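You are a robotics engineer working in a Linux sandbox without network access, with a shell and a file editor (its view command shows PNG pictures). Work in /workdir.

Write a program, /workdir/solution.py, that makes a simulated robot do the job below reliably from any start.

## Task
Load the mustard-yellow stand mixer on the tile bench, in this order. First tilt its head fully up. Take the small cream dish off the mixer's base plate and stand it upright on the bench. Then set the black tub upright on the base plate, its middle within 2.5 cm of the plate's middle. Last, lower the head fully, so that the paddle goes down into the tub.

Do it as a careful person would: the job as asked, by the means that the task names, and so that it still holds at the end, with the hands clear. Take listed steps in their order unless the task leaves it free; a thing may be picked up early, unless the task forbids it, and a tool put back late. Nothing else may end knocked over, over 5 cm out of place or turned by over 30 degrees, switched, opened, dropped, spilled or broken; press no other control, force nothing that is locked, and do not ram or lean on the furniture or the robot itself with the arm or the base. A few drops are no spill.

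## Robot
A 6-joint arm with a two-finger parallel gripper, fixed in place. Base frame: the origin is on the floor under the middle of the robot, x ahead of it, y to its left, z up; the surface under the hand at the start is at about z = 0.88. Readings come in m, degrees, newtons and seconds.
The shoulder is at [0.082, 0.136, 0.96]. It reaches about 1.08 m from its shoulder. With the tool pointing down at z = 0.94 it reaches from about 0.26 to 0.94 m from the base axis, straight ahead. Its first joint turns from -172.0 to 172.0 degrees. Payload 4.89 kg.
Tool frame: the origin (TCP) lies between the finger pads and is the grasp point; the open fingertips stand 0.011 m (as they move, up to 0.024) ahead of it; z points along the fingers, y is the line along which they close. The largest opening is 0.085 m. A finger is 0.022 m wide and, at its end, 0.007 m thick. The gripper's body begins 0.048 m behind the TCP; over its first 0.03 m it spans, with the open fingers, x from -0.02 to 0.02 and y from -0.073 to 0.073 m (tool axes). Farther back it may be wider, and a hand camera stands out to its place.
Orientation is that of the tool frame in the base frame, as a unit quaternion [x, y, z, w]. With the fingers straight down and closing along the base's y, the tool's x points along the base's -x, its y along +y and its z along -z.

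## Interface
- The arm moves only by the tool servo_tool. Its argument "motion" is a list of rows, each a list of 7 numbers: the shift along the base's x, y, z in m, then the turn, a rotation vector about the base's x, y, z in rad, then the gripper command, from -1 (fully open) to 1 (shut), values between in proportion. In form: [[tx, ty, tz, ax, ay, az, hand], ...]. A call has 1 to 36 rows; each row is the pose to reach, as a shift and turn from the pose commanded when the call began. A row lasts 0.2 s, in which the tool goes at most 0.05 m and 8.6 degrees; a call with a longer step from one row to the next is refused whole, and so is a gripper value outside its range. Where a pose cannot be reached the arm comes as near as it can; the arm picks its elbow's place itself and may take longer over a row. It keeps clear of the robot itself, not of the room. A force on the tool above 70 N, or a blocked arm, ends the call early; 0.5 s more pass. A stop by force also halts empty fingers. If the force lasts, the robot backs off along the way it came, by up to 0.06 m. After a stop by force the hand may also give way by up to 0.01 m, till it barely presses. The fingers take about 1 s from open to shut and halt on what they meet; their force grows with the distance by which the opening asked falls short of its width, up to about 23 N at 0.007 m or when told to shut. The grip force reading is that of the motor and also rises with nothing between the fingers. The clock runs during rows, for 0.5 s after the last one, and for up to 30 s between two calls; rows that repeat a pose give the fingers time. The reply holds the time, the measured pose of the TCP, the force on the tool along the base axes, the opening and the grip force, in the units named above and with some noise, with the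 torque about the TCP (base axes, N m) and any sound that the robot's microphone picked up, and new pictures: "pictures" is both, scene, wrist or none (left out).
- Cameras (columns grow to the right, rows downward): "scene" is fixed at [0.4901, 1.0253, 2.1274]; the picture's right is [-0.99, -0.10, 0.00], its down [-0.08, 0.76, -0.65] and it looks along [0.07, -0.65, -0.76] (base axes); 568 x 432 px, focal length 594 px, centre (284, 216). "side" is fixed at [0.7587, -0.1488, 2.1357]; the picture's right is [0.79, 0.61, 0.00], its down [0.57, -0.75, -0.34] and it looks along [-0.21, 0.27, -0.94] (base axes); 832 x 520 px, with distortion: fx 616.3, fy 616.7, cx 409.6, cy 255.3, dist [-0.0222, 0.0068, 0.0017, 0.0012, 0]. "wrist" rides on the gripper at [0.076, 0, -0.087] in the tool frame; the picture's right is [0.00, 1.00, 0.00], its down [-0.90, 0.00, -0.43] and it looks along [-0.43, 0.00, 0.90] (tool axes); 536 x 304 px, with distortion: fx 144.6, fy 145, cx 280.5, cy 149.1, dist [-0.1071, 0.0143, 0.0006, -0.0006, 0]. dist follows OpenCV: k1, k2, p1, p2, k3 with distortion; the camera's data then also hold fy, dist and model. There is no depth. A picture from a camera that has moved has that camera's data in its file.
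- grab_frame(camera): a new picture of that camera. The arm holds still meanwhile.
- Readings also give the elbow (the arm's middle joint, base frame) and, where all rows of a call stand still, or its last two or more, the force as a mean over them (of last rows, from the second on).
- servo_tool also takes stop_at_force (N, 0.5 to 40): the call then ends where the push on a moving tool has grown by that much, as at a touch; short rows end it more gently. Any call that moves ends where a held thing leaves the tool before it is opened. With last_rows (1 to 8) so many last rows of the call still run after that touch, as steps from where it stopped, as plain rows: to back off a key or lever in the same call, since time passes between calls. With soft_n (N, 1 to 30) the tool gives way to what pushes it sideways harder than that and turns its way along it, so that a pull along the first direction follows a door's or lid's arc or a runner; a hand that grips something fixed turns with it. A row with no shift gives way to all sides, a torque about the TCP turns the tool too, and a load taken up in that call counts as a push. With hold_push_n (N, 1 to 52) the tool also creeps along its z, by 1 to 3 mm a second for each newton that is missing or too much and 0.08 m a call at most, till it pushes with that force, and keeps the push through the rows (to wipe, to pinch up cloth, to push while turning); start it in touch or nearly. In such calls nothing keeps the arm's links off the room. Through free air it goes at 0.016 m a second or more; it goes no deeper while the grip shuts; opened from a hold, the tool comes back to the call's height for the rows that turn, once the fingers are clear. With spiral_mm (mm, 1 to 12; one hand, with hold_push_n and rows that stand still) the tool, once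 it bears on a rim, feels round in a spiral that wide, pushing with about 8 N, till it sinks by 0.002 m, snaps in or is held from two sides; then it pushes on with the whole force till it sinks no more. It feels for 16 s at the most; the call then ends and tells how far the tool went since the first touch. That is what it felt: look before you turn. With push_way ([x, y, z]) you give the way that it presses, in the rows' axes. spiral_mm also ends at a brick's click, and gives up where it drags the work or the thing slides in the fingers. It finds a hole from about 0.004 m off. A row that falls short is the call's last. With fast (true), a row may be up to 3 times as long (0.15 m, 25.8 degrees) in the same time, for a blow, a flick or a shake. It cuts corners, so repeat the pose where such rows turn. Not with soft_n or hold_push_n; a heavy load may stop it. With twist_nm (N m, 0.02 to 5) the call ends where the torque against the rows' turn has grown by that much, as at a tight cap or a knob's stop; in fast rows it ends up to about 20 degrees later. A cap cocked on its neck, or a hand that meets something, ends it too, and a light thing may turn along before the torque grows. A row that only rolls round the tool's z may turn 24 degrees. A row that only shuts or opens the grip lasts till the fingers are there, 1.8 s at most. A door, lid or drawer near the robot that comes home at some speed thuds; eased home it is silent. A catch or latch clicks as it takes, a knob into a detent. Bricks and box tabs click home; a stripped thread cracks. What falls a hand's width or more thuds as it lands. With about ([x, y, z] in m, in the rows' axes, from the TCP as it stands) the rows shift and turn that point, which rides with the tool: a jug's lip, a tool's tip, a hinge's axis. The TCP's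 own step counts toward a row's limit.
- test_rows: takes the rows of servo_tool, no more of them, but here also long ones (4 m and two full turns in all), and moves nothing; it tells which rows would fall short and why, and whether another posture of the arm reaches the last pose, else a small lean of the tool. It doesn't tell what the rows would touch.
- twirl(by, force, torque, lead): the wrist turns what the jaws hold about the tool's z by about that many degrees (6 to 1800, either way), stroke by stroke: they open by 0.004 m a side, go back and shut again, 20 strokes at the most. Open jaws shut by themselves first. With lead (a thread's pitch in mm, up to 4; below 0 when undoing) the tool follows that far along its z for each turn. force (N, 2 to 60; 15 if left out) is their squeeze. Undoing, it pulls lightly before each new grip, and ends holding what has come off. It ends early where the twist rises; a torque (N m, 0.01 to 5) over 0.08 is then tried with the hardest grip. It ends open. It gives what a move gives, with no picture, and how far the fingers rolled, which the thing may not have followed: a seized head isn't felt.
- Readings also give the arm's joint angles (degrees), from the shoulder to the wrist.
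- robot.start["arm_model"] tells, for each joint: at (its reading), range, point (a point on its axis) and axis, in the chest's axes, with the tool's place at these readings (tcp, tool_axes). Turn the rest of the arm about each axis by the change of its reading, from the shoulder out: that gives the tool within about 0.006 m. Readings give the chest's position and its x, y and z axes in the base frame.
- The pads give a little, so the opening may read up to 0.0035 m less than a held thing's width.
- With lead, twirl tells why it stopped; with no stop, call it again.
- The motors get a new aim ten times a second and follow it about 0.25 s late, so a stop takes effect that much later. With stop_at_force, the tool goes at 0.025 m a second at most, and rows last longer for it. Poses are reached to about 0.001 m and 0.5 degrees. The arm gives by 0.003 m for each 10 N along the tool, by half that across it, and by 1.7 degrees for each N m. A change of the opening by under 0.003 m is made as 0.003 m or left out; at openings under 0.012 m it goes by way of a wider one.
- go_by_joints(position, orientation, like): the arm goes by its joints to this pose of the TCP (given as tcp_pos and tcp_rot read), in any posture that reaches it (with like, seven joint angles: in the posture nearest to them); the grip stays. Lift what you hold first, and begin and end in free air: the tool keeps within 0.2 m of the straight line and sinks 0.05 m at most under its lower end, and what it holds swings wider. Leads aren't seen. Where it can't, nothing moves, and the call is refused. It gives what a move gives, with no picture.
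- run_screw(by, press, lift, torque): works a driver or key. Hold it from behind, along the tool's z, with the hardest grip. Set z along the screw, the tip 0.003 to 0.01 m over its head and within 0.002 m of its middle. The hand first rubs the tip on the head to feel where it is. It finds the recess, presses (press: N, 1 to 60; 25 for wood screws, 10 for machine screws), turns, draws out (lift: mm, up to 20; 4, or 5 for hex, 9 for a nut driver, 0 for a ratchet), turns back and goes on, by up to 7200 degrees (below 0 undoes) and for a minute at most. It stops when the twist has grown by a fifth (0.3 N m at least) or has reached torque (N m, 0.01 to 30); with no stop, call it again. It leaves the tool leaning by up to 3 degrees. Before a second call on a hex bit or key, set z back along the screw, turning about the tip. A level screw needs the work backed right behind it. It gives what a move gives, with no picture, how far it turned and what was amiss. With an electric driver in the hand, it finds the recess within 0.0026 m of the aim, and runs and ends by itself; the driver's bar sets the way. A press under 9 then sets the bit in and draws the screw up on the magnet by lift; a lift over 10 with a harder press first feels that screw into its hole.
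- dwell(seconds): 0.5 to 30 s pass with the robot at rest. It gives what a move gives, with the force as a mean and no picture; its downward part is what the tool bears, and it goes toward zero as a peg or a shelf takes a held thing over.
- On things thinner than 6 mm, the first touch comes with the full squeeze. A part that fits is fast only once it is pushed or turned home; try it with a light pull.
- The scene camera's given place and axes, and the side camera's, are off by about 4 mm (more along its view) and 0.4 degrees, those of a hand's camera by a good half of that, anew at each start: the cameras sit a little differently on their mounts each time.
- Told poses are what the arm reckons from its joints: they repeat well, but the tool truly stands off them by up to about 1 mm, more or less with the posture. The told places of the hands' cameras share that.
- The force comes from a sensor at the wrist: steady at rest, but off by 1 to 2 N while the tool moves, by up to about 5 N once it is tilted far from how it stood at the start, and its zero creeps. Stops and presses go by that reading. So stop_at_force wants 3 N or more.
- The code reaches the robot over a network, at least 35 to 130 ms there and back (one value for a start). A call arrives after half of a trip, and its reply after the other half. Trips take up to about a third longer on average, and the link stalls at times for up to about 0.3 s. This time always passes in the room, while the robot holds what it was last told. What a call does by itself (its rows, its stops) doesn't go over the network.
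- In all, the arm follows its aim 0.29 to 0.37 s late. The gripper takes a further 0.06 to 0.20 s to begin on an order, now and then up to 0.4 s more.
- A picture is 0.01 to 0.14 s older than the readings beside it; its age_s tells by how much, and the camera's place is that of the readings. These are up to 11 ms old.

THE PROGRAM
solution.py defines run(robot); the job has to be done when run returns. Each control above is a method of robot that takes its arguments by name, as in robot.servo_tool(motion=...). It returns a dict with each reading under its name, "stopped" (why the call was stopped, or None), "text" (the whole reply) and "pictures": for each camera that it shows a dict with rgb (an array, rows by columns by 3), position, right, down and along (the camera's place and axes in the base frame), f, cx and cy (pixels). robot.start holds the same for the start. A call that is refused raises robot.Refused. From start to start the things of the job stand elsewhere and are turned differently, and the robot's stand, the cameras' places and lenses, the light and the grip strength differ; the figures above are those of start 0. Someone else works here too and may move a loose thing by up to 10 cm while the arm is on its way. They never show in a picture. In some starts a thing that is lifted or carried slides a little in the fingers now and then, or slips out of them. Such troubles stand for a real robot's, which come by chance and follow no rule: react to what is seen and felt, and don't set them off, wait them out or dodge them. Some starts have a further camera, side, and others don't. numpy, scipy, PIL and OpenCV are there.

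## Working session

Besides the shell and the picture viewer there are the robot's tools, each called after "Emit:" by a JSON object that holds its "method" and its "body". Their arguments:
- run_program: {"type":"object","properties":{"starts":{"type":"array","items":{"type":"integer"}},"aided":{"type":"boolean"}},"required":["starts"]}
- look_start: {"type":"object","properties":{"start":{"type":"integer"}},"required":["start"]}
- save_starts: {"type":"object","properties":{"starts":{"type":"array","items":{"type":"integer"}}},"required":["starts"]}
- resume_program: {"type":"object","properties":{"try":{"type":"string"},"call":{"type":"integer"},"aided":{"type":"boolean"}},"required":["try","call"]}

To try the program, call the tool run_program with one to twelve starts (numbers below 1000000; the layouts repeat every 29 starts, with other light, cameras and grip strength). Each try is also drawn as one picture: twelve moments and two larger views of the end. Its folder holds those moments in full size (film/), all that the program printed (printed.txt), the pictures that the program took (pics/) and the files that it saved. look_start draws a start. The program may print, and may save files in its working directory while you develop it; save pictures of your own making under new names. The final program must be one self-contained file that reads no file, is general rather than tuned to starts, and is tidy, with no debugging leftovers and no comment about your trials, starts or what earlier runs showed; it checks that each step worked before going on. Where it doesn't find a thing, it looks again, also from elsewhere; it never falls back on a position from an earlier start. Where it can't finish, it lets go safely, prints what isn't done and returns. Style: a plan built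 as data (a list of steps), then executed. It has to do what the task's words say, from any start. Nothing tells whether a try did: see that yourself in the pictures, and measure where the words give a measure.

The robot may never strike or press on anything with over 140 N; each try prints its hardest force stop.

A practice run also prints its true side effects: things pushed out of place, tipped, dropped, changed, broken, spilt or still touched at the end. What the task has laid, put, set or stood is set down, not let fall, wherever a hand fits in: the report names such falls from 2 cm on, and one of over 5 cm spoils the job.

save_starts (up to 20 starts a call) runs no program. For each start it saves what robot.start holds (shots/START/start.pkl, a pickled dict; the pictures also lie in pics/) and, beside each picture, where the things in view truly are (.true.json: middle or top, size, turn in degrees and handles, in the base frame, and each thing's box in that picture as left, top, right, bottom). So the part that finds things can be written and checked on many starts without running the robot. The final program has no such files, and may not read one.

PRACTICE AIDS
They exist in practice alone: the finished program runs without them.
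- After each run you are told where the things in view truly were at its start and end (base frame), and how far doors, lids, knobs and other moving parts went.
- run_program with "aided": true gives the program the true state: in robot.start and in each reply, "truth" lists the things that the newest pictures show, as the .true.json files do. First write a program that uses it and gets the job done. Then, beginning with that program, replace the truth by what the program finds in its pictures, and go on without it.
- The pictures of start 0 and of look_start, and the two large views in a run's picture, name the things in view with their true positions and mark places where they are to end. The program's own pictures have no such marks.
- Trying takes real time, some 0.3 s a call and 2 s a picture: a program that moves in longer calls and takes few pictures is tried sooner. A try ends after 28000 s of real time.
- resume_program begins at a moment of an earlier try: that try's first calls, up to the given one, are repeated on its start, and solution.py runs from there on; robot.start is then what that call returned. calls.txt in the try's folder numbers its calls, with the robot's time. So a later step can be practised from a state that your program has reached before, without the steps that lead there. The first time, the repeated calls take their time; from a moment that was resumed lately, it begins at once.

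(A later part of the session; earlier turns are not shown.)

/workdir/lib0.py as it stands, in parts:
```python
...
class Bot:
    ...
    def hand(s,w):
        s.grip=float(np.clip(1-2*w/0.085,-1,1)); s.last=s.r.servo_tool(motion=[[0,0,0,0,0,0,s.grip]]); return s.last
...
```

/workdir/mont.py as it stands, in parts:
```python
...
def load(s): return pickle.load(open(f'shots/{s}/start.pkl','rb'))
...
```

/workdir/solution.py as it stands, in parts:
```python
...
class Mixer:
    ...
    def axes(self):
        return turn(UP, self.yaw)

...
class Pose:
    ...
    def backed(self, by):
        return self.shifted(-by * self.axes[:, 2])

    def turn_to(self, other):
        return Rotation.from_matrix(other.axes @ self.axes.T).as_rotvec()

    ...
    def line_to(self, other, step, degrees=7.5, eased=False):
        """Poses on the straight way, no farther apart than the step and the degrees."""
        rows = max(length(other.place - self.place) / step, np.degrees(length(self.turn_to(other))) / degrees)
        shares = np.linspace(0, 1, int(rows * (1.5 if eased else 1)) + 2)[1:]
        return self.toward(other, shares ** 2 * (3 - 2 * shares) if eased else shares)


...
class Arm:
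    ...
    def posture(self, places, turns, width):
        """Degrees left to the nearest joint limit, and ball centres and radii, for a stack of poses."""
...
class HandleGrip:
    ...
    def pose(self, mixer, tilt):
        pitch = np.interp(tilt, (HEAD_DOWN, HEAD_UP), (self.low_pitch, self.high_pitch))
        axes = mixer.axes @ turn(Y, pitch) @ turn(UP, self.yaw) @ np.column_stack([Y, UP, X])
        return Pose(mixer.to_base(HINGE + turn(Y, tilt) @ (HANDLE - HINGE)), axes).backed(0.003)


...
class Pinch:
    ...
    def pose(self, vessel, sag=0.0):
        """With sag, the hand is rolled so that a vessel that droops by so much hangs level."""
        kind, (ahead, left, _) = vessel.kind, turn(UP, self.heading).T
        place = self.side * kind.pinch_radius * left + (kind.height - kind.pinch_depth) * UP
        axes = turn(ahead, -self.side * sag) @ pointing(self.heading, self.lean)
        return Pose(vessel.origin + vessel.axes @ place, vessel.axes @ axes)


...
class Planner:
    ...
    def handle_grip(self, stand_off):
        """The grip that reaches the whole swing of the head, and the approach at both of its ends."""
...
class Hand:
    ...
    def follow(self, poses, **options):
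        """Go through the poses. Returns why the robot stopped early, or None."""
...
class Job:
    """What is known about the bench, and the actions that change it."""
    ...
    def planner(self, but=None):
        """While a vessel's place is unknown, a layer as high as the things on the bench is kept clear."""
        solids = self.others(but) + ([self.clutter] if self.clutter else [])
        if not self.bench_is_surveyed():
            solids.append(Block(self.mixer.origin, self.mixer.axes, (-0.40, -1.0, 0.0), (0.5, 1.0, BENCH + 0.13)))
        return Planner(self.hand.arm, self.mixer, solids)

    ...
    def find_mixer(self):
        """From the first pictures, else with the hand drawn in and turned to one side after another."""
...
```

Emit:
{"method": "run_program", "body": {"starts": [5017,5019,5020,5031,5033,5035,5041,5042,5050,5055,5067,5073]}}

```text
start 5017: the program ran to its end; ended at 165 s after 84 calls; force stops 0; side effects: none; picture: runs/014_start5017/film.png
truly, at the start (base frame, m): grout mixer head middle [0.758, 0.28, 1.175], turned to -0.0 degrees (shut 0.0, open 65.0); ramekin middle [0.7, 0.28, 0.923], turned 180.0 degrees; tile bench top top [0.65, -0.18, 0.88], turned -90.0 degrees; grout tub middle [0.408, 0.338, 0.928], turned -168.0 degrees; grout mixer base top [0.7, 0.28, 0.9], turned -90.0 degrees; water measuring cup middle [0.332, 0.07, 0.935], turned 180.0 degrees; wall tile middle [0.82, -0.046, 1.364], turned -91.0 degrees; grout sponge middle [0.64, 0.0, 0.903]; wall tile middle [0.821, -0.046, 1.372], turned -90.0 degrees; mixing paddle middle [0.7, 0.28, 1.011], turned to -0.0 degrees (shut 0.0, open 360.0); wall tile middle [0.819, -0.047, 1.38], turned -89.0 degrees; wall tile middle [0.821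, -0.048, 1.388], turned -89.0 degrees; wall tile middle [0.82, -0.048, 1.396], turned -89.0 degrees; marked green tile middle [0.4, -0.16, 0.884], turned -90.0 degrees; grout mixer switch middle [0.86, 0.232, 1.024], turned to -0.0 degrees (shut 0.0, open 48.0); wall tile middle [0.82, -0.219, 1.364], turned -91.0 degrees
truly, at the end (base frame, m): grout mixer head middle [0.758, 0.28, 1.175], turned to -0.0 degrees (shut 0.0, open 65.0); ramekin middle [0.522, 0.133, 0.903], turned -174.0 degrees; tile bench top top [0.65, -0.18, 0.88], turned -90.0 degrees; grout tub middle [0.697, 0.283, 0.948], turned -169.0 degrees; grout mixer base top [0.7, 0.28, 0.9], turned -90.0 degrees; mixing paddle middle [0.7, 0.28, 1.011], turned to -0.0 degrees (shut 0.0, open 360.0); water measuring cup middle [0.332, 0.07, 0.935], turned 180.0 degrees; grout mixer switch middle [0.86, 0.232, 1.024], turned to -0.0 degrees (shut 0.0, open 48.0); grout sponge middle [0.64, 0.0, 0.903]
truly, parts that move: grout mixer head turns from 0 (shut) to 65 (open) degrees: -0 at the start, -0 to 65 on the way, -0 at the end; mixing paddle turns from 0 (shut) to 360 (open) degrees: -0 at the start, -0 to -0 on the way, -0 at the end; grout mixer switch turns from 0 (shut) to 48 (open) degrees: -0 at the start, -0 to -0 on the way, -0 at the end; scoring carriage slides from 0 (shut) to 300 (open) mm: 0 at the start, 0 to 0 on the way, 0 at the end
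The mixer is loaded.

start 5019: the program ran to its end; ended at 166 s after 89 calls; force stops 0; side effects: none; picture: runs/014_start5019/film.png
truly, at the start (base frame, m): grout mixer head middle [0.758, 0.38, 1.175], turned to -0.0 degrees (shut 0.0, open 65.0); ramekin middle [0.7, 0.38, 0.923], turned 180.0 degrees; tile bench top top [0.65, -0.08, 0.88], turned -90.0 degrees; grout tub middle [0.481, 0.5, 0.928], turned 84.0 degrees; grout mixer base top [0.7, 0.38, 0.9], turned -90.0 degrees; wall tile middle [0.82, 0.054, 1.364], turned -91.0 degrees; wall tile middle [0.821, 0.054, 1.372], turned -90.0 degrees; wall tile middle [0.819, 0.053, 1.38], turned -89.0 degrees; grout sponge middle [0.64, 0.1, 0.903]; wall tile middle [0.821, 0.052, 1.388], turned -89.0 degrees; wall tile middle [0.82, 0.052, 1.396], turned -89.0 degrees; water measuring cup middle [0.42, 0.338, 0.935], turned 180.0 degrees; mixing paddle middle [0.7, 0.38, 1.011], turned to -0.0 degrees (shut 0.0, open 360.0); marked green tile middle [0.4, -0.06, 0.884], turned -90.0 degrees; wall tile middle [0.82, -0.119, 1.364], turned -91.0 degrees; wall tile middle [0.823, -0.117, 1.372], turned -89.0 degrees
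truly, at the end (base frame, m): grout mixer head middle [0.758, 0.38, 1.175], turned to -0.0 degrees (shut 0.0, open 65.0); ramekin middle [0.52, 0.233, 0.903], turned -170.0 degrees; tile bench top top [0.65, -0.08, 0.88], turned -90.0 degrees; grout tub middle [0.693, 0.38, 0.948], turned 51.0 degrees; grout mixer base top [0.7, 0.38, 0.9], turned -90.0 degrees; water measuring cup middle [0.42, 0.338, 0.935], turned 180.0 degrees; mixing paddle middle [0.7, 0.38, 1.011], turned to -0.0 degrees (shut 0.0, open 360.0); grout mixer switch middle [0.86, 0.332, 1.024], turned to -0.0 degrees (shut 0.0, open 48.0); grout sponge middle [0.64, 0.1, 0.903]
truly, parts that move: grout mixer head turns from 0 (shut) to 65 (open) degrees: -0 at the start, -0 to 65 on the way, -0 at the end; mixing paddle turns from 0 (shut) to 360 (open) degrees: -0 at the start, -0 to -0 on the way, -0 at the end; grout mixer switch turns from 0 (shut) to 48 (open) degrees: -0 at the start, -0 to -0 on the way, -0 at the end; scoring carriage slides from 0 (shut) to 300 (open) mm: 0 at the start, 0 to 0 on the way, 0 at the end; kitchen scale tare button slides from 0 (shut) to 2 (open) mm: -0 at the start, -0 to -0 on the way, -0 at the end
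The mixer is loaded.

start 5020: the program ran to its end; ended at 186 s after 102 calls; force stops 0; side effects: none; picture: runs/014_start5020/film.png
truly, at the start (base frame, m): grout mixer head middle [0.758, 0.33, 1.175], turned to -0.0 degrees (shut 0.0, open 65.0); ramekin middle [0.7, 0.33, 0.923], turned 180.0 degrees; tile bench top top [0.65, -0.13, 0.88], turned -90.0 degrees; grout tub middle [0.512, 0.505, 0.928], turned 8.0 degrees; grout mixer base top [0.7, 0.33, 0.9], turned -90.0 degrees; water measuring cup middle [0.42, 0.239, 0.935], turned 180.0 degrees; wall tile middle [0.82, 0.004, 1.364], turned -91.0 degrees; grout sponge middle [0.64, 0.05, 0.903]; wall tile middle [0.821, 0.004, 1.372], turned -90.0 degrees; wall tile middle [0.819, 0.003, 1.38], turned -89.0 degrees; wall tile middle [0.821, 0.002, 1.388], turned -89.0 degrees; wall tile middle [0.82, 0.002, 1.396], turned -89.0 degrees; mixing paddle middle [0.7, 0.33, 1.011], turned to -0.0 degrees (shut 0.0, open 360.0); marked green tile middle [0.4, -0.11, 0.884], turned -90.0 degrees; wall tile middle [0.82, -0.169, 1.364], turned -91.0 degrees; wall tile middle [0.823, -0.167, 1.372], turned -89.0 degrees
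truly, at the end (base frame, m): grout mixer head middle [0.758, 0.33, 1.175], turned to -0.0 degrees (shut 0.0, open 65.0); ramekin middle [0.776, 0.132, 0.903], turned 172.0 degrees; tile bench top top [0.65, -0.13, 0.88], turned -90.0 degrees; grout tub middle [0.699, 0.336, 0.948], turned -11.0 degrees; grout mixer base top [0.7, 0.33, 0.9], turned -90.0 degrees; mixing paddle middle [0.7, 0.33, 1.011], turned to -0.0 degrees (shut 0.0, open 360.0); water measuring cup middle [0.42, 0.239, 0.935], turned 180.0 degrees; grout mixer switch middle [0.86, 0.282, 1.024], turned to -0.0 degrees (shut 0.0, open 48.0); grout sponge middle [0.64, 0.05, 0.903]
truly, parts that move: grout mixer head turns from 0 (shut) to 65 (open) degrees: -0 at the start, -0 to 65 on the way, -0 at the end; mixing paddle turns from 0 (shut) to 360 (open) degrees: -0 at the start, -0 to -0 on the way, -0 at the end; grout mixer switch turns from 0 (shut) to 48 (open) degrees: -0 at the start, -0 to -0 on the way, -0 at the end; scoring carriage slides from 0 (shut) to 300 (open) mm: 0 at the start, 0 to 0 on the way, 0 at the end; kitchen scale tare button slides from 0 (shut) to 2 (open) mm: -0 at the start, -0 to -0 on the way, -0 at the end; vice jaw slides from 0 (shut) to 80 (open) mm: -0 at the start, -0 to -0 on the way, -0 at the end
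Trying to tilt the head fully up: the fingers missed the handle
The mixer is loaded.

start 5031: the program ran to its end; ended at 165 s after 86 calls; force stops 0; side effects: none; picture: runs/014_start5031/film.png
truly, at the start (base frame, m): grout mixer head middle [0.708, 0.43, 1.175], turned to -0.0 degrees (shut 0.0, open 65.0); ramekin middle [0.65, 0.43, 0.923], turned 180.0 degrees; tile bench top top [0.6, -0.03, 0.88], turned -90.0 degrees; grout tub middle [0.424, 0.512, 0.928], turned 179.0 degrees; grout mixer base top [0.65, 0.43, 0.9], turned -90.0 degrees; wall tile middle [0.77, 0.104, 1.364], turned -91.0 degrees; wall tile middle [0.771, 0.104, 1.372], turned -90.0 degrees; wall tile middle [0.769, 0.103, 1.38], turned -89.0 degrees; wall tile middle [0.771, 0.102, 1.388], turned -89.0 degrees; wall tile middle [0.77, 0.102, 1.396], turned -89.0 degrees; grout sponge middle [0.59, 0.15, 0.903]; mixing paddle middle [0.65, 0.43, 1.011], turned to -0.0 degrees (shut 0.0, open 360.0); wall tile middle [0.77, -0.069, 1.364], turned -91.0 degrees; water measuring cup middle [0.288, 0.22, 0.935], turned 180.0 degrees; wall tile middle [0.773, -0.067, 1.372], turned -89.0 degrees; wall tile middle [0.772, -0.069, 1.38], turned -89.0 degrees
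truly, at the end (base frame, m): grout mixer head middle [0.708, 0.43, 1.175], turned to -0.0 degrees (shut 0.0, open 65.0); ramekin middle [0.477, 0.254, 0.903], turned -169.0 degrees; tile bench top top [0.6, -0.03, 0.88], turned -90.0 degrees; grout tub middle [0.64, 0.43, 0.948], turned 150.0 degrees; grout mixer base top [0.65, 0.43, 0.9], turned -90.0 degrees; mixing paddle middle [0.65, 0.43, 1.011], turned to -0.0 degrees (shut 0.0, open 360.0); water measuring cup middle [0.288, 0.22, 0.935], turned 180.0 degrees; grout mixer switch middle [0.81, 0.382, 1.024], turned to -0.0 degrees (shut 0.0, open 48.0); grout sponge middle [0.59, 0.15, 0.903]
truly, parts that move: grout mixer head turns from 0 (shut) to 65 (open) degrees: -0 at the start, -0 to 65 on the way, -0 at the end; mixing paddle turns from 0 (shut) to 360 (open) degrees: -0 at the start, -0 to -0 on the way, -0 at the end; grout mixer switch turns from 0 (shut) to 48 (open) degrees: -0 at the start, -0 to -0 on the way, -0 at the end; scoring carriage slides from 0 (shut) to 300 (open) mm: 0 at the start, 0 to 0 on the way, 0 at the end; kitchen scale tare button slides from 0 (shut) to 2 (open) mm: -0 at the start, -0 to -0 on the way, -0 at the end
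The mixer is loaded.

start 5033: the program ran to its end; ended at 10 s after 5 calls; force stops 0; side effects: none; picture: runs/014_start5033/film.png
truly, at the start (base frame, m): grout mixer head middle [0.338, 0.804, 1.175], turned to -0.0 degrees (shut 0.0, open 65.0); ramekin middle [0.297, 0.764, 0.923], turned -135.0 degrees; tile bench top top [0.587, 0.403, 0.88], turned -45.0 degrees; grout tub middle [0.028, 0.747, 0.928], turned -157.0 degrees; grout mixer base top [0.297, 0.764, 0.9], turned -45.0 degrees; scoring carriage middle [0.605, 0.173, 1.011], slid to 0.0 (shut 0.0, open 0.3); marked green tile middle [0.396, 0.24, 0.884], turned -45.0 degrees
truly, at the end (base frame, m): grout mixer head middle [0.338, 0.804, 1.175], turned to -0.0 degrees (shut 0.0, open 65.0); ramekin middle [0.297, 0.764, 0.923], turned -135.0 degrees; tile bench top top [0.587, 0.403, 0.88], turned -45.0 degrees; grout tub middle [0.028, 0.747, 0.928], turned -157.0 degrees; grout mixer base top [0.297, 0.764, 0.9], turned -45.0 degrees; water measuring cup middle [0.12, 0.545, 0.935], turned -135.0 degrees; grout sponge middle [0.453, 0.523, 0.903]; marked green tile middle [0.396, 0.24, 0.884], turned -45.0 degrees; mixing paddle middle [0.297, 0.764, 1.011], turned to -0.0 degrees (shut 0.0, open 360.0)
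truly, parts that move: grout mixer head turns from 0 (shut) to 65 (open) degrees: -0 at the start, -0 to -0 on the way, -0 at the end; scoring carriage slides from 0 (shut) to 300 (open) mm: 0 at the start, 0 to 0 on the way, 0 at the end; mixing paddle turns from 0 (shut) to 360 (open) degrees: -0 at the start, -0 to -0 on the way, -0 at the end
Trying to tilt the head fully up: the arm did not get there: the arm fell short
Trying to tilt the head fully up: the arm did not get there: the arm fell short
Trying to tilt the head fully up: the arm did not get there: the arm fell short
Trying to tilt the head fully up: the arm did not get there: the arm fell short
Trying to tilt the head fully up: the arm did not get there: the arm fell short
Not done: tilt the head fully up; find the dish and the tub; stand the dish on the bench; set the tub on the plate; lower the head into the tub

start 5035: the program ran to its end; ended at 184 s after 97 calls; force stops 0; side effects: none; picture: runs/014_start5035/film.png
truly, at the start (base frame, m): grout mixer head middle [0.91, -0.232, 1.175], turned to -0.0 degrees (shut 0.0, open 65.0); ramekin middle [0.87, -0.191, 0.923], turned 135.0 degrees; tile bench top top [0.509, -0.481, 0.88], turned -135.0 degrees; grout tub middle [0.862, 0.04, 0.928], turned 39.0 degrees; grout mixer base top [0.87, -0.191, 0.9], turned -135.0 degrees; water measuring cup middle [0.616, -0.049, 0.935], turned 135.0 degrees
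truly, at the end (base frame, m): grout mixer head middle [0.91, -0.232, 1.175], turned to -0.0 degrees (shut 0.0, open 65.0); ramekin middle [0.639, -0.181, 0.903], turned 161.0 degrees; tile bench top top [0.509, -0.481, 0.88], turned -135.0 degrees; grout tub middle [0.864, -0.184, 0.948], turned 14.0 degrees; grout mixer base top [0.87, -0.191, 0.9], turned -135.0 degrees; water measuring cup middle [0.616, -0.049, 0.935], turned 135.0 degrees; mixing paddle middle [0.87, -0.191, 1.011], turned to -0.0 degrees (shut 0.0, open 360.0); grout mixer switch middle [0.949, -0.338, 1.024], turned to -0.0 degrees (shut 0.0, open 48.0); grout sponge middle [0.629, -0.347, 0.903]
truly, parts that move: grout mixer head turns from 0 (shut) to 65 (open) degrees: -0 at the start, -0 to 65 on the way, -0 at the end; mixing paddle turns from 0 (shut) to 360 (open) degrees: -0 at the start, -0 to -0 on the way, -0 at the end; grout mixer switch turns from 0 (shut) to 48 (open) degrees: -0 at the start, -0 to -0 on the way, -0 at the end; scoring carriage slides from 0 (shut) to 300 (open) mm: 0 at the start, 0 to 0 on the way, 0 at the end; kitchen scale tare button slides from 0 (shut) to 2 (open) mm: -0 at the start, -0 to -0 on the way, -0 at the end
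The mixer is loaded.

start 5041: the program ran to its end; ended at 9 s after 5 calls; force stops 0; side effects: none; picture: runs/014_start5041/film.png
truly, at the start (base frame, m): grout mixer head middle [0.338, 0.804, 1.175], turned to -0.0 degrees (shut 0.0, open 65.0); ramekin middle [0.297, 0.764, 0.923], turned -135.0 degrees; tile bench top top [0.587, 0.403, 0.88], turned -45.0 degrees; grout tub middle [0.05, 0.709, 0.928], turned 63.0 degrees; grout mixer base top [0.297, 0.764, 0.9], turned -45.0 degrees; scoring carriage middle [0.605, 0.173, 1.011], slid to 0.0 (shut 0.0, open 0.3); marked green tile middle [0.396, 0.24, 0.884], turned -45.0 degrees
truly, at the end (base frame, m): grout mixer head middle [0.338, 0.804, 1.175], turned to -0.0 degrees (shut 0.0, open 65.0); ramekin middle [0.297, 0.764, 0.923], turned -135.0 degrees; tile bench top top [0.587, 0.403, 0.88], turned -45.0 degrees; grout tub middle [0.05, 0.709, 0.928], turned 63.0 degrees; water measuring cup middle [0.174, 0.491, 0.935], turned -135.0 degrees; grout sponge middle [0.453, 0.523, 0.903]; marked green tile middle [0.396, 0.24, 0.884], turned -45.0 degrees; mixing paddle middle [0.297, 0.764, 1.011], turned to -0.0 degrees (shut 0.0, open 360.0)
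truly, parts that move: grout mixer head turns from 0 (shut) to 65 (open) degrees: -0 at the start, -0 to -0 on the way, -0 at the end; scoring carriage slides from 0 (shut) to 300 (open) mm: 0 at the start, 0 to 0 on the way, 0 at the end; mixing paddle turns from 0 (shut) to 360 (open) degrees: -0 at the start, -0 to -0 on the way, -0 at the end
Trying to tilt the head fully up: the arm did not get there: the arm fell short
Trying to tilt the head fully up: the arm did not get there: the arm fell short
Trying to tilt the head fully up: the arm did not get there: the arm fell short
Trying to tilt the head fully up: the arm did not get there: the arm fell short
Trying to tilt the head fully up: the arm did not get there: the arm fell short
Not done: tilt the head fully up; find the dish and the tub; stand the dish on the bench; set the tub on the plate; lower the head into the tub

start 5042: the program ran to its end; ended at 168 s after 84 calls; force stops 0; side effects: none; picture: runs/014_start5042/film.png
truly, at the start (base frame, m): grout mixer head middle [0.734, -0.338, 1.175], turned to -0.0 degrees (shut 0.0, open 65.0); ramekin middle [0.693, -0.297, 0.923], turned 135.0 degrees; tile bench top top [0.332, -0.587, 0.88], turned -135.0 degrees; grout tub middle [0.525, 0.003, 0.928], turned -30.0 degrees; grout mixer base top [0.693, -0.297, 0.9], turned -135.0 degrees; vice jaw middle [0.763, 0.326, 0.95], slid to -0.0 (shut 0.0, open 0.08); vice screw bar middle [0.711, 0.378, 0.926], turned to -0.0 degrees (shut 0.0, open 200.0)
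truly, at the end (base frame, m): grout mixer head middle [0.734, -0.338, 1.175], turned to -0.0 degrees (shut 0.0, open 65.0); ramekin middle [0.603, -0.49, 0.903], turned 132.0 degrees; tile bench top top [0.332, -0.587, 0.88], turned -135.0 degrees; grout tub middle [0.684, -0.292, 0.948], turned -43.0 degrees; grout mixer base top [0.693, -0.297, 0.9], turned -135.0 degrees; mixing paddle middle [0.693, -0.297, 1.011], turned to -0.0 degrees (shut 0.0, open 360.0); water measuring cup middle [0.421, -0.173, 0.935], turned 135.0 degrees; grout mixer switch middle [0.772, -0.444, 1.024], turned to -0.0 degrees (shut 0.0, open 48.0); grout sponge middle [0.453, -0.453, 0.903]
truly, parts that move: grout mixer head turns from 0 (shut) to 65 (open) degrees: -0 at the start, -0 to 65 on the way, -0 at the end; vice jaw slides from 0 (shut) to 80 (open) mm: -0 at the start, -0 to -0 on the way, -0 at the end; vice screw bar turns from 0 (shut) to 200 (open) degrees: -0 at the start, -0 to -0 on the way, -0 at the end; mixing paddle turns from 0 (shut) to 360 (open) degrees: -0 at the start, -0 to -0 on the way, -0 at the end; grout mixer switch turns from 0 (shut) to 48 (open) degrees: -0 at the start, -0 to -0 on the way, -0 at the end; scoring carriage slides from 0 (shut) to 300 (open) mm: 0 at the start, 0 to 0 on the way, 0 at the end; sprung stem of the scoring wheel slides from 0 (shut) to 4 (open) mm: -0 at the start, -0 to -0 on the way, -0 at the end; kitchen scale tare button slides from 0 (shut) to 2 (open) mm: -0 at the start, -0 to -0 on the way, -0 at the end
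The mixer is loaded.

start 5050: the program ran to its end; ended at 168 s after 85 calls; force stops 0; side effects: none; picture: runs/014_start5050/film.png
truly, at the start (base frame, m): grout mixer head middle [0.734, -0.338, 1.175], turned to -0.0 degrees (shut 0.0, open 65.0); ramekin middle [0.693, -0.297, 0.923], turned 135.0 degrees; tile bench top top [0.332, -0.587, 0.88], turned -135.0 degrees; grout tub middle [0.575, 0.023, 0.928], turned -16.0 degrees; grout mixer base top [0.693, -0.297, 0.9], turned -135.0 degrees; vice jaw middle [0.763, 0.326, 0.95], slid to -0.0 (shut 0.0, open 0.08); vice screw bar middle [0.711, 0.378, 0.926], turned to -0.0 degrees (shut 0.0, open 200.0)
truly, at the end (base frame, m): grout mixer head middle [0.734, -0.338, 1.175], turned to -0.0 degrees (shut 0.0, open 65.0); ramekin middle [0.607, -0.49, 0.903], turned 116.0 degrees; tile bench top top [0.332, -0.587, 0.88], turned -135.0 degrees; grout tub middle [0.69, -0.291, 0.948], turned -32.0 degrees; grout mixer base top [0.693, -0.297, 0.9], turned -135.0 degrees; mixing paddle middle [0.693, -0.297, 1.011], turned to -0.0 degrees (shut 0.0, open 360.0); water measuring cup middle [0.403, -0.304, 0.935], turned 135.0 degrees; grout mixer switch middle [0.772, -0.444, 1.024], turned to -0.0 degrees (shut 0.0, open 48.0); grout sponge middle [0.453, -0.453, 0.903]
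truly, parts that move: grout mixer head turns from 0 (shut) to 65 (open) degrees: -0 at the start, -0 to 65 on the way, -0 at the end; vice jaw slides from 0 (shut) to 80 (open) mm: -0 at the start, -0 to -0 on the way, -0 at the end; vice screw bar turns from 0 (shut) to 200 (open) degrees: -0 at the start, -0 to -0 on the way, -0 at the end; mixing paddle turns from 0 (shut) to 360 (open) degrees: -0 at the start, -0 to -0 on the way, -0 at the end; grout mixer switch turns from 0 (shut) to 48 (open) degrees: -0 at the start, -0 to -0 on the way, -0 at the end; scoring carriage slides from 0 (shut) to 300 (open) mm: 0 at the start, 0 to 0 on the way, 0 at the end; kitchen scale tare button slides from 0 (shut) to 2 (open) mm: -0 at the start, -0 to -0 on the way, -0 at the end
The mixer is loaded.

start 5055: the program ran to its end; ended at 158 s after 85 calls; force stops 0; side effects: none; picture: runs/014_start5055/film.png
truly, at the start (base frame, m): grout mixer head middle [0.808, 0.33, 1.175], turned to -0.0 degrees (shut 0.0, open 65.0); ramekin middle [0.75, 0.33, 0.923], turned 180.0 degrees; tile bench top top [0.7, -0.13, 0.88], turned -90.0 degrees; grout tub middle [0.523, 0.329, 0.928], turned 153.0 degrees; grout mixer base top [0.75, 0.33, 0.9], turned -90.0 degrees; water measuring cup middle [0.47, 0.155, 0.935], turned 180.0 degrees; grout sponge middle [0.69, 0.05, 0.903]; wall tile middle [0.87, 0.004, 1.364], turned -91.0 degrees; marked green tile middle [0.45, -0.11, 0.884], turned -90.0 degrees; wall tile middle [0.871, 0.004, 1.372], turned -90.0 degrees; wall tile middle [0.869, 0.003, 1.38], turned -89.0 degrees; wall tile middle [0.871, 0.002, 1.388], turned -89.0 degrees; wall tile middle [0.87, 0.002, 1.396], turned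 -89.0 degrees; mixing paddle middle [0.75, 0.33, 1.011], turned to -0.0 degrees (shut 0.0, open 360.0); scoring carriage middle [0.55, -0.305, 1.011], slid to 0.0 (shut 0.0, open 0.3)
truly, at the end (base frame, m): grout mixer head middle [0.808, 0.33, 1.175], turned to -0.0 degrees (shut 0.0, open 65.0); ramekin middle [0.823, 0.134, 0.903], turned 175.0 degrees; tile bench top top [0.7, -0.13, 0.88], turned -90.0 degrees; grout tub middle [0.743, 0.336, 0.948], turned 136.0 degrees; grout mixer base top [0.75, 0.33, 0.9], turned -90.0 degrees; mixing paddle middle [0.75, 0.33, 1.011], turned to -0.0 degrees (shut 0.0, open 360.0); water measuring cup middle [0.47, 0.155, 0.935], turned 180.0 degrees; grout sponge middle [0.69, 0.05, 0.903]
truly, parts that move: grout mixer head turns from 0 (shut) to 65 (open) degrees: -0 at the start, -0 to 65 on the way, -0 at the end; mixing paddle turns from 0 (shut) to 360 (open) degrees: -0 at the start, -0 to -0 on the way, -0 at the end; scoring carriage slides from 0 (shut) to 300 (open) mm: 0 at the start, 0 to 0 on the way, 0 at the end; grout mixer switch turns from 0 (shut) to 48 (open) degrees: -0 at the start, -0 to -0 on the way, -0 at the end
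The mixer is loaded.

start 5067: the program ran to its end; ended at 160 s after 84 calls; force stops 0; side effects: none; picture: runs/014_start5067/film.png
truly, at the start (base frame, m): grout mixer head middle [0.734, -0.338, 1.175], turned to -0.0 degrees (shut 0.0, open 65.0); ramekin middle [0.693, -0.297, 0.923], turned 135.0 degrees; tile bench top top [0.332, -0.587, 0.88], turned -135.0 degrees; grout tub middle [0.489, -0.118, 0.928], turned -65.0 degrees; grout mixer base top [0.693, -0.297, 0.9], turned -135.0 degrees; vice jaw middle [0.763, 0.326, 0.95], slid to -0.0 (shut 0.0, open 0.08); vice screw bar middle [0.711, 0.378, 0.926], turned to -0.0 degrees (shut 0.0, open 200.0)
truly, at the end (base frame, m): grout mixer head middle [0.734, -0.338, 1.175], turned to -0.0 degrees (shut 0.0, open 65.0); ramekin middle [0.612, -0.499, 0.903], turned 131.0 degrees; tile bench top top [0.332, -0.587, 0.88], turned -135.0 degrees; grout tub middle [0.684, -0.291, 0.948], turned -121.0 degrees; grout mixer base top [0.693, -0.297, 0.9], turned -135.0 degrees; mixing paddle middle [0.693, -0.297, 1.011], turned to -0.0 degrees (shut 0.0, open 360.0); water measuring cup middle [0.373, -0.221, 0.935], turned 135.0 degrees; grout mixer switch middle [0.772, -0.444, 1.024], turned to -0.0 degrees (shut 0.0, open 48.0); grout sponge middle [0.453, -0.453, 0.903]
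truly, parts that move: grout mixer head turns from 0 (shut) to 65 (open) degrees: -0 at the start, -0 to 65 on the way, -0 at the end; vice jaw slides from 0 (shut) to 80 (open) mm: -0 at the start, -0 to -0 on the way, -0 at the end; vice screw bar turns from 0 (shut) to 200 (open) degrees: -0 at the start, -0 to -0 on the way, -0 at the end; mixing paddle turns from 0 (shut) to 360 (open) degrees: -0 at the start, -0 to -0 on the way, -0 at the end; grout mixer switch turns from 0 (shut) to 48 (open) degrees: -0 at the start, -0 to -0 on the way, -0 at the end; scoring carriage slides from 0 (shut) to 300 (open) mm: 0 at the start, 0 to 0 on the way, 0 at the end; kitchen scale tare button slides from 0 (shut) to 2 (open) mm: -0 at the start, -0 to -0 on the way, -0 at the end
The mixer is loaded.

start 5073: the program ran to its end; ended at 178 s after 95 calls; force stops 0; side effects: none; picture: runs/014_start5073/film.png
truly, at the start (base frame, m): grout mixer head middle [0.804, -0.267, 1.175], turned to -0.0 degrees (shut 0.0, open 65.0); ramekin middle [0.764, -0.226, 0.923], turned 135.0 degrees; tile bench top top [0.403, -0.516, 0.88], turned -135.0 degrees; grout tub middle [0.574, 0.027, 0.928], turned -149.0 degrees; grout mixer base top [0.764, -0.226, 0.9], turned -135.0 degrees; water measuring cup middle [0.356, -0.115, 0.935], turned 135.0 degrees
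truly, at the end (base frame, m): grout mixer head middle [0.804, -0.267, 1.175], turned to -0.0 degrees (shut 0.0, open 65.0); ramekin middle [0.537, -0.22, 0.903], turned 145.0 degrees; tile bench top top [0.403, -0.516, 0.88], turned -135.0 degrees; grout tub middle [0.758, -0.22, 0.948], turned -167.0 degrees; grout mixer base top [0.764, -0.226, 0.9], turned -135.0 degrees; mixing paddle middle [0.764, -0.226, 1.011], turned to -0.0 degrees (shut 0.0, open 360.0); water measuring cup middle [0.356, -0.115, 0.935], turned 135.0 degrees; grout mixer switch middle [0.843, -0.373, 1.024], turned to -0.0 degrees (shut 0.0, open 48.0); grout sponge middle [0.523, -0.382, 0.903]
truly, parts that move: grout mixer head turns from 0 (shut) to 65 (open) degrees: -0 at the start, -0 to 65 on the way, -0 at the end; mixing paddle turns from 0 (shut) to 360 (open) degrees: -0 at the start, -0 to -0 on the way, -0 at the end; grout mixer switch turns from 0 (shut) to 48 (open) degrees: -0 at the start, -0 to -0 on the way, -0 at the end; scoring carriage slides from 0 (shut) to 300 (open) mm: 0 at the start, 0 to 0 on the way, 0 at the end; kitchen scale tare button slides from 0 (shut) to 2 (open) mm: -0 at the start, -0 to -0 on the way, -0 at the end
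The mixer is loaded.
```

```bash
cd /workdir; for s in 5033 5041; do ls runs/014_start$s runs/014_start$s/*/; cat runs/014_start$s/calls.txt | cut -c1-600; done; head -20 runs/014_start5020/calls.txt | cut -c1-400
```

```text
runs/014_start5033:
calls.txt
film
film.png
pics
printed.txt
solution.py

runs/014_start5033/film/:
00_0s.png
01_0s.png
02_0s.png
03_6s.png
04_6s.png
05_6s.png
06_6s.png
07_6s.png
08_6s.png
09_10s.png
10_10s.png
11_10s.png

runs/014_start5033/pics/:
000_scene.json
000_scene.png
000_side.json
000_side.png
000_wrist.json
000_wrist.png
1 5.6 s servo_tool
2 6.7 s servo_tool
3 7.7 s servo_tool
4 8.8 s servo_tool
5 9.9 s servo_tool
runs/014_start5041:
calls.txt
film
film.png
pics
printed.txt
solution.py

runs/014_start5041/film/:
00_0s.png
01_0s.png
02_0s.png
03_5s.png
04_5s.png
05_5s.png
06_5s.png
07_5s.png
08_5s.png
09_9s.png
10_9s.png
11_9s.png

runs/014_start5041/pics/:
000_scene.json
000_scene.png
000_side.json
000_side.png
000_wrist.json
000_wrist.png
1 5.4 s servo_tool
2 6.6 s servo_tool
3 7.5 s servo_tool
4 8.5 s servo_tool
5 9.5 s servo_tool
1 7.5 s servo_tool
2 7.5 s grab_frame
3 9.3 s servo_tool
4 9.3 s grab_frame
5 11.1 s servo_tool
6 11.1 s grab_frame
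7 13.1 s servo_tool
8 16.1 s servo_tool
9 17.6 s servo_tool
10 19.3 s servo_tool
11 20.9 s servo_tool
12 21.9 s servo_tool
13 21.9 s grab_frame
14 23.6 s servo_tool
15 23.7 s grab_frame
16 25.4 s servo_tool
17 25.4 s grab_frame
18 27.5 s servo_tool
19 30.4 s servo_tool
20 31.9 s servo_tool
```

View /workdir/runs/014_start5033/film.png

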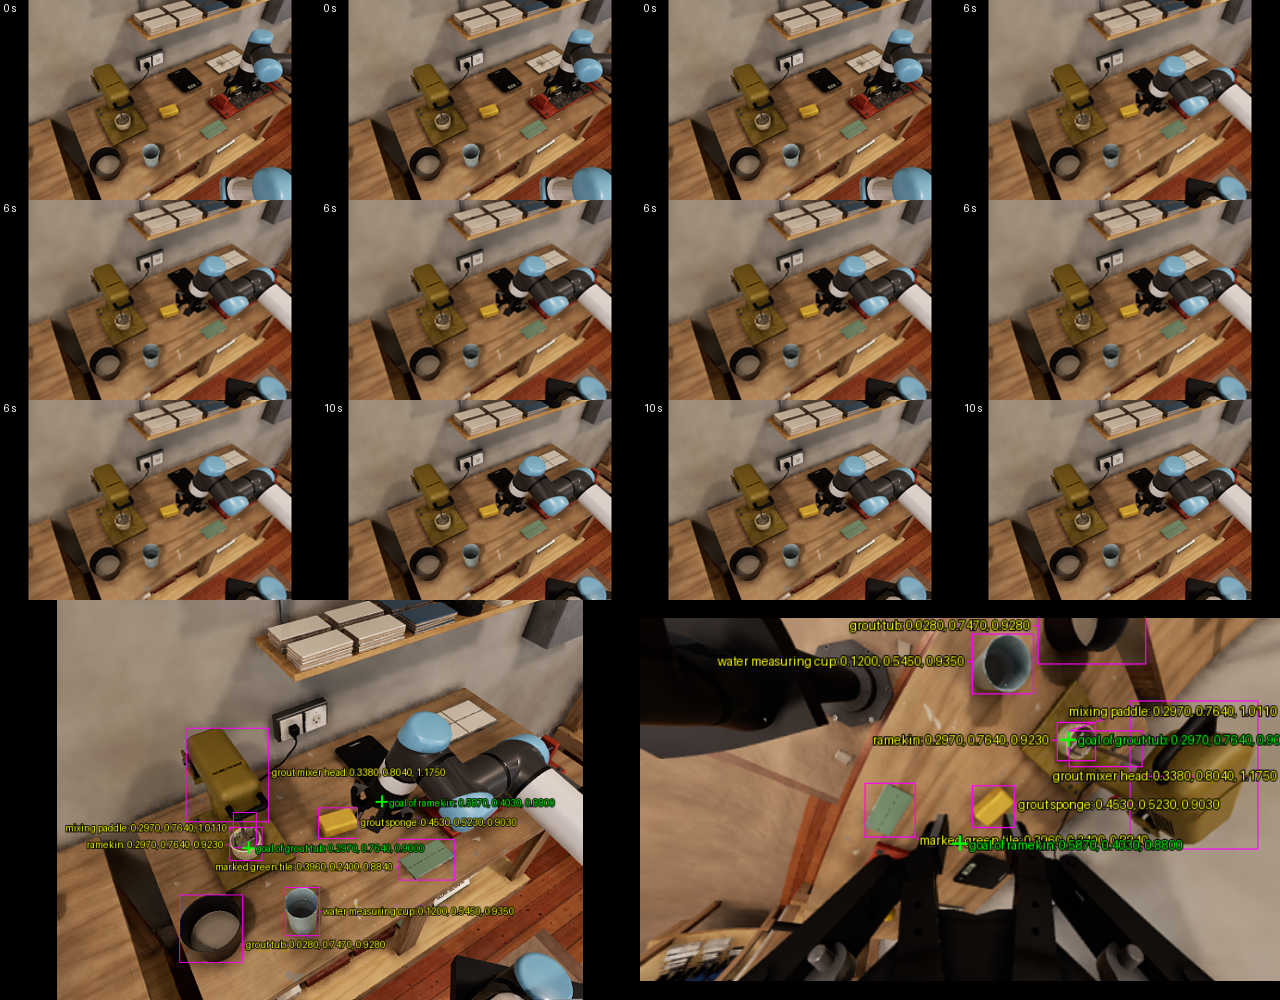

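Emit:
{"method": "save_starts", "body": {"starts": [5033,5041,5020]}}

```text
shots/5033: start.pkl, pics/000_scene.true.json, pics/000_wrist.true.json, pics/000_side.true.json
shots/5041: start.pkl, pics/000_scene.true.json, pics/000_wrist.true.json, pics/000_side.true.json
shots/5020: start.pkl, pics/000_scene.true.json, pics/000_wrist.true.json, pics/000_side.true.json
```

```bash
cd /workdir; cat src/z_dev.py; cat > t16.py <<'EOF'
import pickle, sys, numpy as np
import solution as S
from scipy.spatial.transform import Rotation
np.set_printoptions(precision=3, suppress=True, linewidth=200)
class R: pass
for n in map(int, sys.argv[1:]):
    r=R(); r.start=pickle.load(open(f'shots/{n}/start.pkl','rb'))
    job=S.Job(r); job.find_mixer()
    print(n, 'base', job.hand.arm.base, 'mixer', job.mixer.origin, job.mixer.yaw, 'joints', r.start['joint angles'], r.start['tcp_pos'])
    g=job.planner().handle_grip(0.1); print(g)
    goal=g.pose(job.mixer,0).backed(0.1)
    route=job.planner().route(job.hand.aim, goal)
    legs=zip((job.hand.aim,*route),route)
    poses=[p for a,b in legs for p in a.line_to(b,0.04,eased=True)]
    for i,p in enumerate(poses):
        lee,c,rad=job.hand.arm.posture(p.place,p.axes,0.04)
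        print(i,p.place,p.axes[:,2],round(float(lee),1))
EOF
python3 t16.py 5033 5041; python3 -c "
import pickle
s=pickle.load(open('/workdir/shots/5033/start.pkl','rb'));print(s['arm_model']);print(s['text'][:1500])"
```

```text
# ======== development shim (not in the final program)
import pickle as _pk, time as _tm
_SHOTS = []; _J = []
def _f(v, k=1000): return np.round(np.asarray(v, float) * k, 1).tolist()
def _truth(reply):
    return {t['name']: t for t in reply.get('truth') or []}
_T = {}
def _note(reply):
    for n, t in _truth(reply).items(): _T[n] = t
def _tframe():
    h = _T.get('grout mixer head')
    if not h: return None
    ax = unit(np.array(h['axis'], float)); ex = np.cross(ax, UP); o = np.array(h['pivot']) - 0.19 * ex; o[2] = 0
    return Mixer(o, float(np.degrees(np.arctan2(ex[1], ex[0]))), h['now'])
_look0 = Hand.look
def _look(self, camera="wrist"):
    r = self.robot.grab_frame(camera=camera); pic = r["pictures"][camera]; _note(r)
    j = _J[0]
    _SHOTS.append(dict(cam=camera, pic=pic, p=self.pose.place, R=self.pose.axes, w=self.reading['width'], truth=r.get('truth'), t=self.reading['time_s'],
        mixer=j.mixer and (j.mixer.origin, j.mixer.yaw, j.mixer.tilt), vessels={k.name: (v.origin, v.axes) for k, v in j.vessels.items()}))
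    print(f'   look #{len(_SHOTS)-1} {camera}')
    return self.view(pic)
Hand.look = _look
_follow0 = Hand.follow
def _follow(self, poses, **o):
    r = _follow0(self, poses, **o); L = self.reading; m = _J[0].mixer
    print(f"   t{L['time_s']:.1f} n{len(poses)} {o.get('stop_at_force','')} p", _f(m.to_local(self.pose.place) if m else self.pose.place), 'err', _f(length(self.pose.place - poses[-1].place)), 'F', L['contact_force'], 'w', L['width'], L['finger_force'], 'q', [round(x) for x in L['joint angles']], (r or '')[:70])
    extra = [l for l in L['text'].split('\n') if 'sound' in l or 'heard' in l]
    if extra: print('      ', extra)
    return r
Hand.follow = _follow
def _wrap(cls, name, after):
    f = getattr(cls, name)
    def g(self, *a, **k):
        t0 = _tm.process_time(); r = f(self, *a, **k); after(self, r, _tm.process_time() - t0, *a); return r
    setattr(cls, name, g)
def _mix(self, r, dt, *a):
    t = _tframe(); m = self.mixer
    print('  mixer', r, _f(m.origin[:2]), round(m.yaw, 2), round(m.tilt, 2), ('ERR', _f(t.to_local(m.origin)[:2]), round(m.yaw - t.yaw, 2), round(m.tilt - t.tilt, 2)) if t else '')
_wrap(Job, 'refit_mixer', _mix)
_spot0 = spot_vessel
def spot_vessel(view, kind, mixer, others, around, radius):
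    q, v = _spot0(view, kind, mixer, others, around, radius)
    t = _T.get({'dish': 'ramekin', 'tub': 'grout tub'}[kind.name])
    print('  spot', kind.name, radius, round(q, 2), v and (_f(mixer.to_local(v.origin)), round(np.degrees(np.arccos(v.axes[2,2])))), ('ERR', _f((v.origin + v.axes[:, 2] * kind.height / 2 - t['centre']) @ mixer.axes), t['tilt']) if t and v else '')
    return q, v
_wrap(Planner, 'carry', lambda s, c, dt, *a: print('  carry', round(c.pinch.heading - s.mixer.yaw), c.pinch.lean, c.pinch.side, '->', round(c.last_heading - s.mixer.yaw), _f(s.mixer.to_local(c.spot)), c.lift, c.bend, f'{dt:.1f}s'))
_wrap(Planner, 'handle_grip', lambda s, g, dt, *a: print('  grip', g, f'{dt:.1f}s'))
_wrap(Planner, 'route', lambda s, r, dt, *a: print('  route', [_f(s.mixer.to_local(p.place)) for p in r], f'{dt:.1f}s'))
_init0 = Job.__init__
def _init(self, robot):
    _init0(self, robot); _J[:] = [self]; _note(robot.start)
Job.__init__ = _init
_run0 = run
def run(robot):
    import io, contextlib, sys
    class Tee(io.StringIO):
        pass
    buf = Tee()
    try:
        with contextlib.redirect_stdout(buf): _run0(robot)
    finally:
        open('log.txt', 'w').write(buf.getvalue()); _pk.dump(_SHOTS, open('shots.pkl', 'wb'))
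        _pk.dump({k: v for k, v in robot.start.items()}, open('start.pkl', 'wb'))
        print('\n'.join(l for l in buf.getvalue().split('\n') if l and not l.startswith(' ')))
5033 base [0.06 0.   0.96] mixer [0.299 0.766 0.   ] 45.72600078736233 joints [10.5, -17.8, 0.0, 92.0, 74.2, 90.0, 10.4] [0.377, 0.1952, 1.2295]
HandleGrip(low_pitch=20, high_pitch=20, yaw=0)
0 [0.372 0.202 1.229] [ 0.  0. -1.] 59.9
1 [0.359 0.22  1.228] [ 0.  0. -1.] 59.7
2 [0.34  0.246 1.226] [ 0.  0. -1.] 59.6
3 [0.319 0.276 1.225] [ 0.  0. -1.] 59.7
4 [0.298 0.305 1.223] [ 0.  0. -1.] 60.2
5 [0.279 0.331 1.221] [ 0.  0. -1.] 61.0
6 [0.266 0.349 1.22 ] [ 0.  0. -1.] 61.6
7 [0.261 0.356 1.22 ] [ 0.  0. -1.] 61.9
8 [0.26  0.358 1.22 ] [ 0.005  0.012 -1.   ] 61.6
9 [0.257 0.366 1.22 ] [ 0.019  0.044 -0.999] 60.6
10 [0.253 0.378 1.22 ] [ 0.041  0.094 -0.995] 59.1
11 [0.246 0.393 1.219] [ 0.073  0.158 -0.985] 56.9
12 [0.239 0.411 1.219] [ 0.114  0.231 -0.966] 54.2
13 [0.231 0.431 1.219] [ 0.162  0.309 -0.937] 51.2
14 [0.222 0.453 1.218] [ 0.218  0.387 -0.896] 48.0
15 [0.212 0.476 1.218] [ 0.278  0.46  -0.843] 45.0
16 [0.203 0.499 1.217] [ 0.341  0.524 -0.78 ] 42.4
17 [0.194 0.522 1.217] [ 0.404  0.578 -0.709] 40.4
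18 [0.185 0.543 1.217] [ 0.464  0.618 -0.635] 39.2
19 [0.177 0.564 1.216] [ 0.518  0.646 -0.56 ] 38.8
20 [0.169 0.582 1.216] [ 0.565  0.663 -0.491] 39.1
21 [0.163 0.597 1.216] [ 0.604  0.671 -0.431] 38.4
22 [0.158 0.608 1.215] [ 0.632  0.673 -0.383] 34.9
23 [0.155 0.616 1.215] [ 0.65   0.673 -0.353] 32.8
24 [0.154 0.618 1.215] [ 0.656  0.673 -0.342] 32.0
5041 base [ 0.06 -0.    0.96] mixer [0.297 0.764 0.   ] 44.96380118583473 joints [10.1, -17.9, 0.0, 92.1, 74.1, 90.0, 10.1] [0.3773, 0.1926, 1.2295]
HandleGrip(low_pitch=20, high_pitch=20, yaw=0)
0 [0.372 0.2   1.229] [ 0.  0. -1.] 59.8
1 [0.358 0.218 1.228] [ 0.  0. -1.] 59.5
2 [0.338 0.244 1.226] [ 0.  0. -1.] 59.3
3 [0.316 0.273 1.225] [ 0.  0. -1.] 59.4
4 [0.293 0.303 1.223] [ 0.  0. -1.] 59.8
5 [0.273 0.329 1.221] [ 0.  0. -1.] 60.5
6 [0.259 0.347 1.22 ] [ 0.  0. -1.] 61.1
7 [0.254 0.354 1.22 ] [ 0.  0. -1.] 61.4
8 [0.253 0.357 1.22 ] [ 0.005  0.012 -1.   ] 61.1
9 [0.25  0.364 1.22 ] [ 0.019  0.044 -0.999] 60.1
10 [0.245 0.376 1.22 ] [ 0.042  0.094 -0.995] 58.6
11 [0.239 0.391 1.219] [ 0.074  0.157 -0.985] 56.5
12 [0.232 0.409 1.219] [ 0.115  0.23  -0.966] 53.8
13 [0.224 0.43  1.219] [ 0.165  0.308 -0.937] 50.9
14 [0.216 0.452 1.218] [ 0.221  0.385 -0.896] 47.8
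15 [0.207 0.475 1.218] [ 0.283  0.457 -0.843] 44.8
16 [0.198 0.498 1.217] [ 0.346  0.521 -0.78 ] 42.2
17 [0.189 0.521 1.217] [ 0.41   0.574 -0.709] 40.3
18 [0.18  0.543 1.217] [ 0.471  0.613 -0.635] 39.2
19 [0.172 0.563 1.216] [ 0.526  0.64  -0.56 ] 38.9
20 [0.165 0.581 1.216] [ 0.573  0.656 -0.491] 39.3
21 [0.159 0.596 1.216] [ 0.612  0.663 -0.431] 37.0
22 [0.154 0.608 1.215] [ 0.641  0.665 -0.383] 33.6
23 [0.151 0.616 1.215] [ 0.659  0.665 -0.353] 31.4
24 [0.15  0.618 1.215] [ 0.665  0.664 -0.342] 30.6
{'at': [10.49, -17.8, 0.0, 91.97, 74.19, 89.99, 10.45], 'range': [[-170.0, 170.0], [-95.0, 112.0], [0.0, 0.0], [2.0, 164.0], [-66.0, 273.0], [-170.0, 170.0], [-175.0, 175.0]], 'point': [[0.06, 0.0, 0.0], [0.0349, 0.1357, 0.0], [0.0349, 0.1357, 0.0], [-0.069, -0.0168, 0.4046], [0.3018, 0.0519, 0.5116], [0.2786, 0.1768, 0.5116], [0.377, 0.195, 0.4117]], 'axis': [[0.0, 0.0, 1.0], [-0.1821, 0.9833, 0.0], [0.0, 0.0, 0.0], [-0.1821, 0.9833, 0.0], [0.1821, -0.9833, 0.0], [-0.9833, -0.1821, -0.0004], [0.0004, 0.0003, -1.0]], 'slides': [False, False, False, False, False, False, False], 'tcp': [0.3771, 0.1951, 0.2696], 'tool_axes': [[-1.0, -0.0008, -0.0004], [-0.0008, 1.0, 0.0003], [0.0004, 0.0003, -1.0]]}
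time_s: 0.0
tcp_pos: [0.377, 0.1952, 1.2295]
tcp_rot: [0.0, 1.0, 0.0, 0.0]
contact_force: [0.0, 0.0, 0.0]
ft_torque: [0.0, 0.0, 0.0]
width: 0.0851
finger_force: 0.0
joint angles: [10.5, -17.8, 0.0, 92.0, 74.2, 90.0, 10.4]
elbow: [-0.0689, -0.0168, 1.365]
chest position: [0.0002, 0.0001, 0.96]
chest axes: [[1.0, 0.0, 0.0], [0.0, 1.0, 0.0], [0.0, 0.0, 1.0]]
```

```bash
cd /workdir; cat > diag_shim.py <<'EOF'

def run(robot):
    np.set_printoptions(precision=3, suppress=True, linewidth=200)
    job=Job(robot); job.find_mixer(); hand=job.hand
    g=job.planner().handle_grip(0.1)
    goal=g.pose(job.mixer,0).backed(0.1)
    route=job.planner().route(job.hand.aim, goal)
    legs=zip((job.hand.aim,*route),route)
    poses=[p for a,b in legs for p in a.line_to(b,0.04,eased=True)]
    rows=[[*(pose.place - hand.aim.place), *hand.aim.turn_to(pose), 0.0] for pose in poses]
    r=robot.test_rows(motion=np.array(rows).tolist()); print(r['text']); print({k:v for k,v in r.items() if k not in('text','pictures')})
    print(hand.follow(poses)); print(hand.reading['text'])
    rows=[[*(pose.place - hand.aim.place), *hand.aim.turn_to(pose), 0.0] for pose in hand.aim.line_to(goal,0.04,eased=True)]
    r=robot.test_rows(motion=np.array(rows).tolist()); print(r['text'])
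    print(hand.follow(hand.aim.line_to(goal,0.04,eased=True))); print(hand.reading['text'])
EOF
cat final_v2.py diag_shim.py > solution.py
```

```text
(no output)
```

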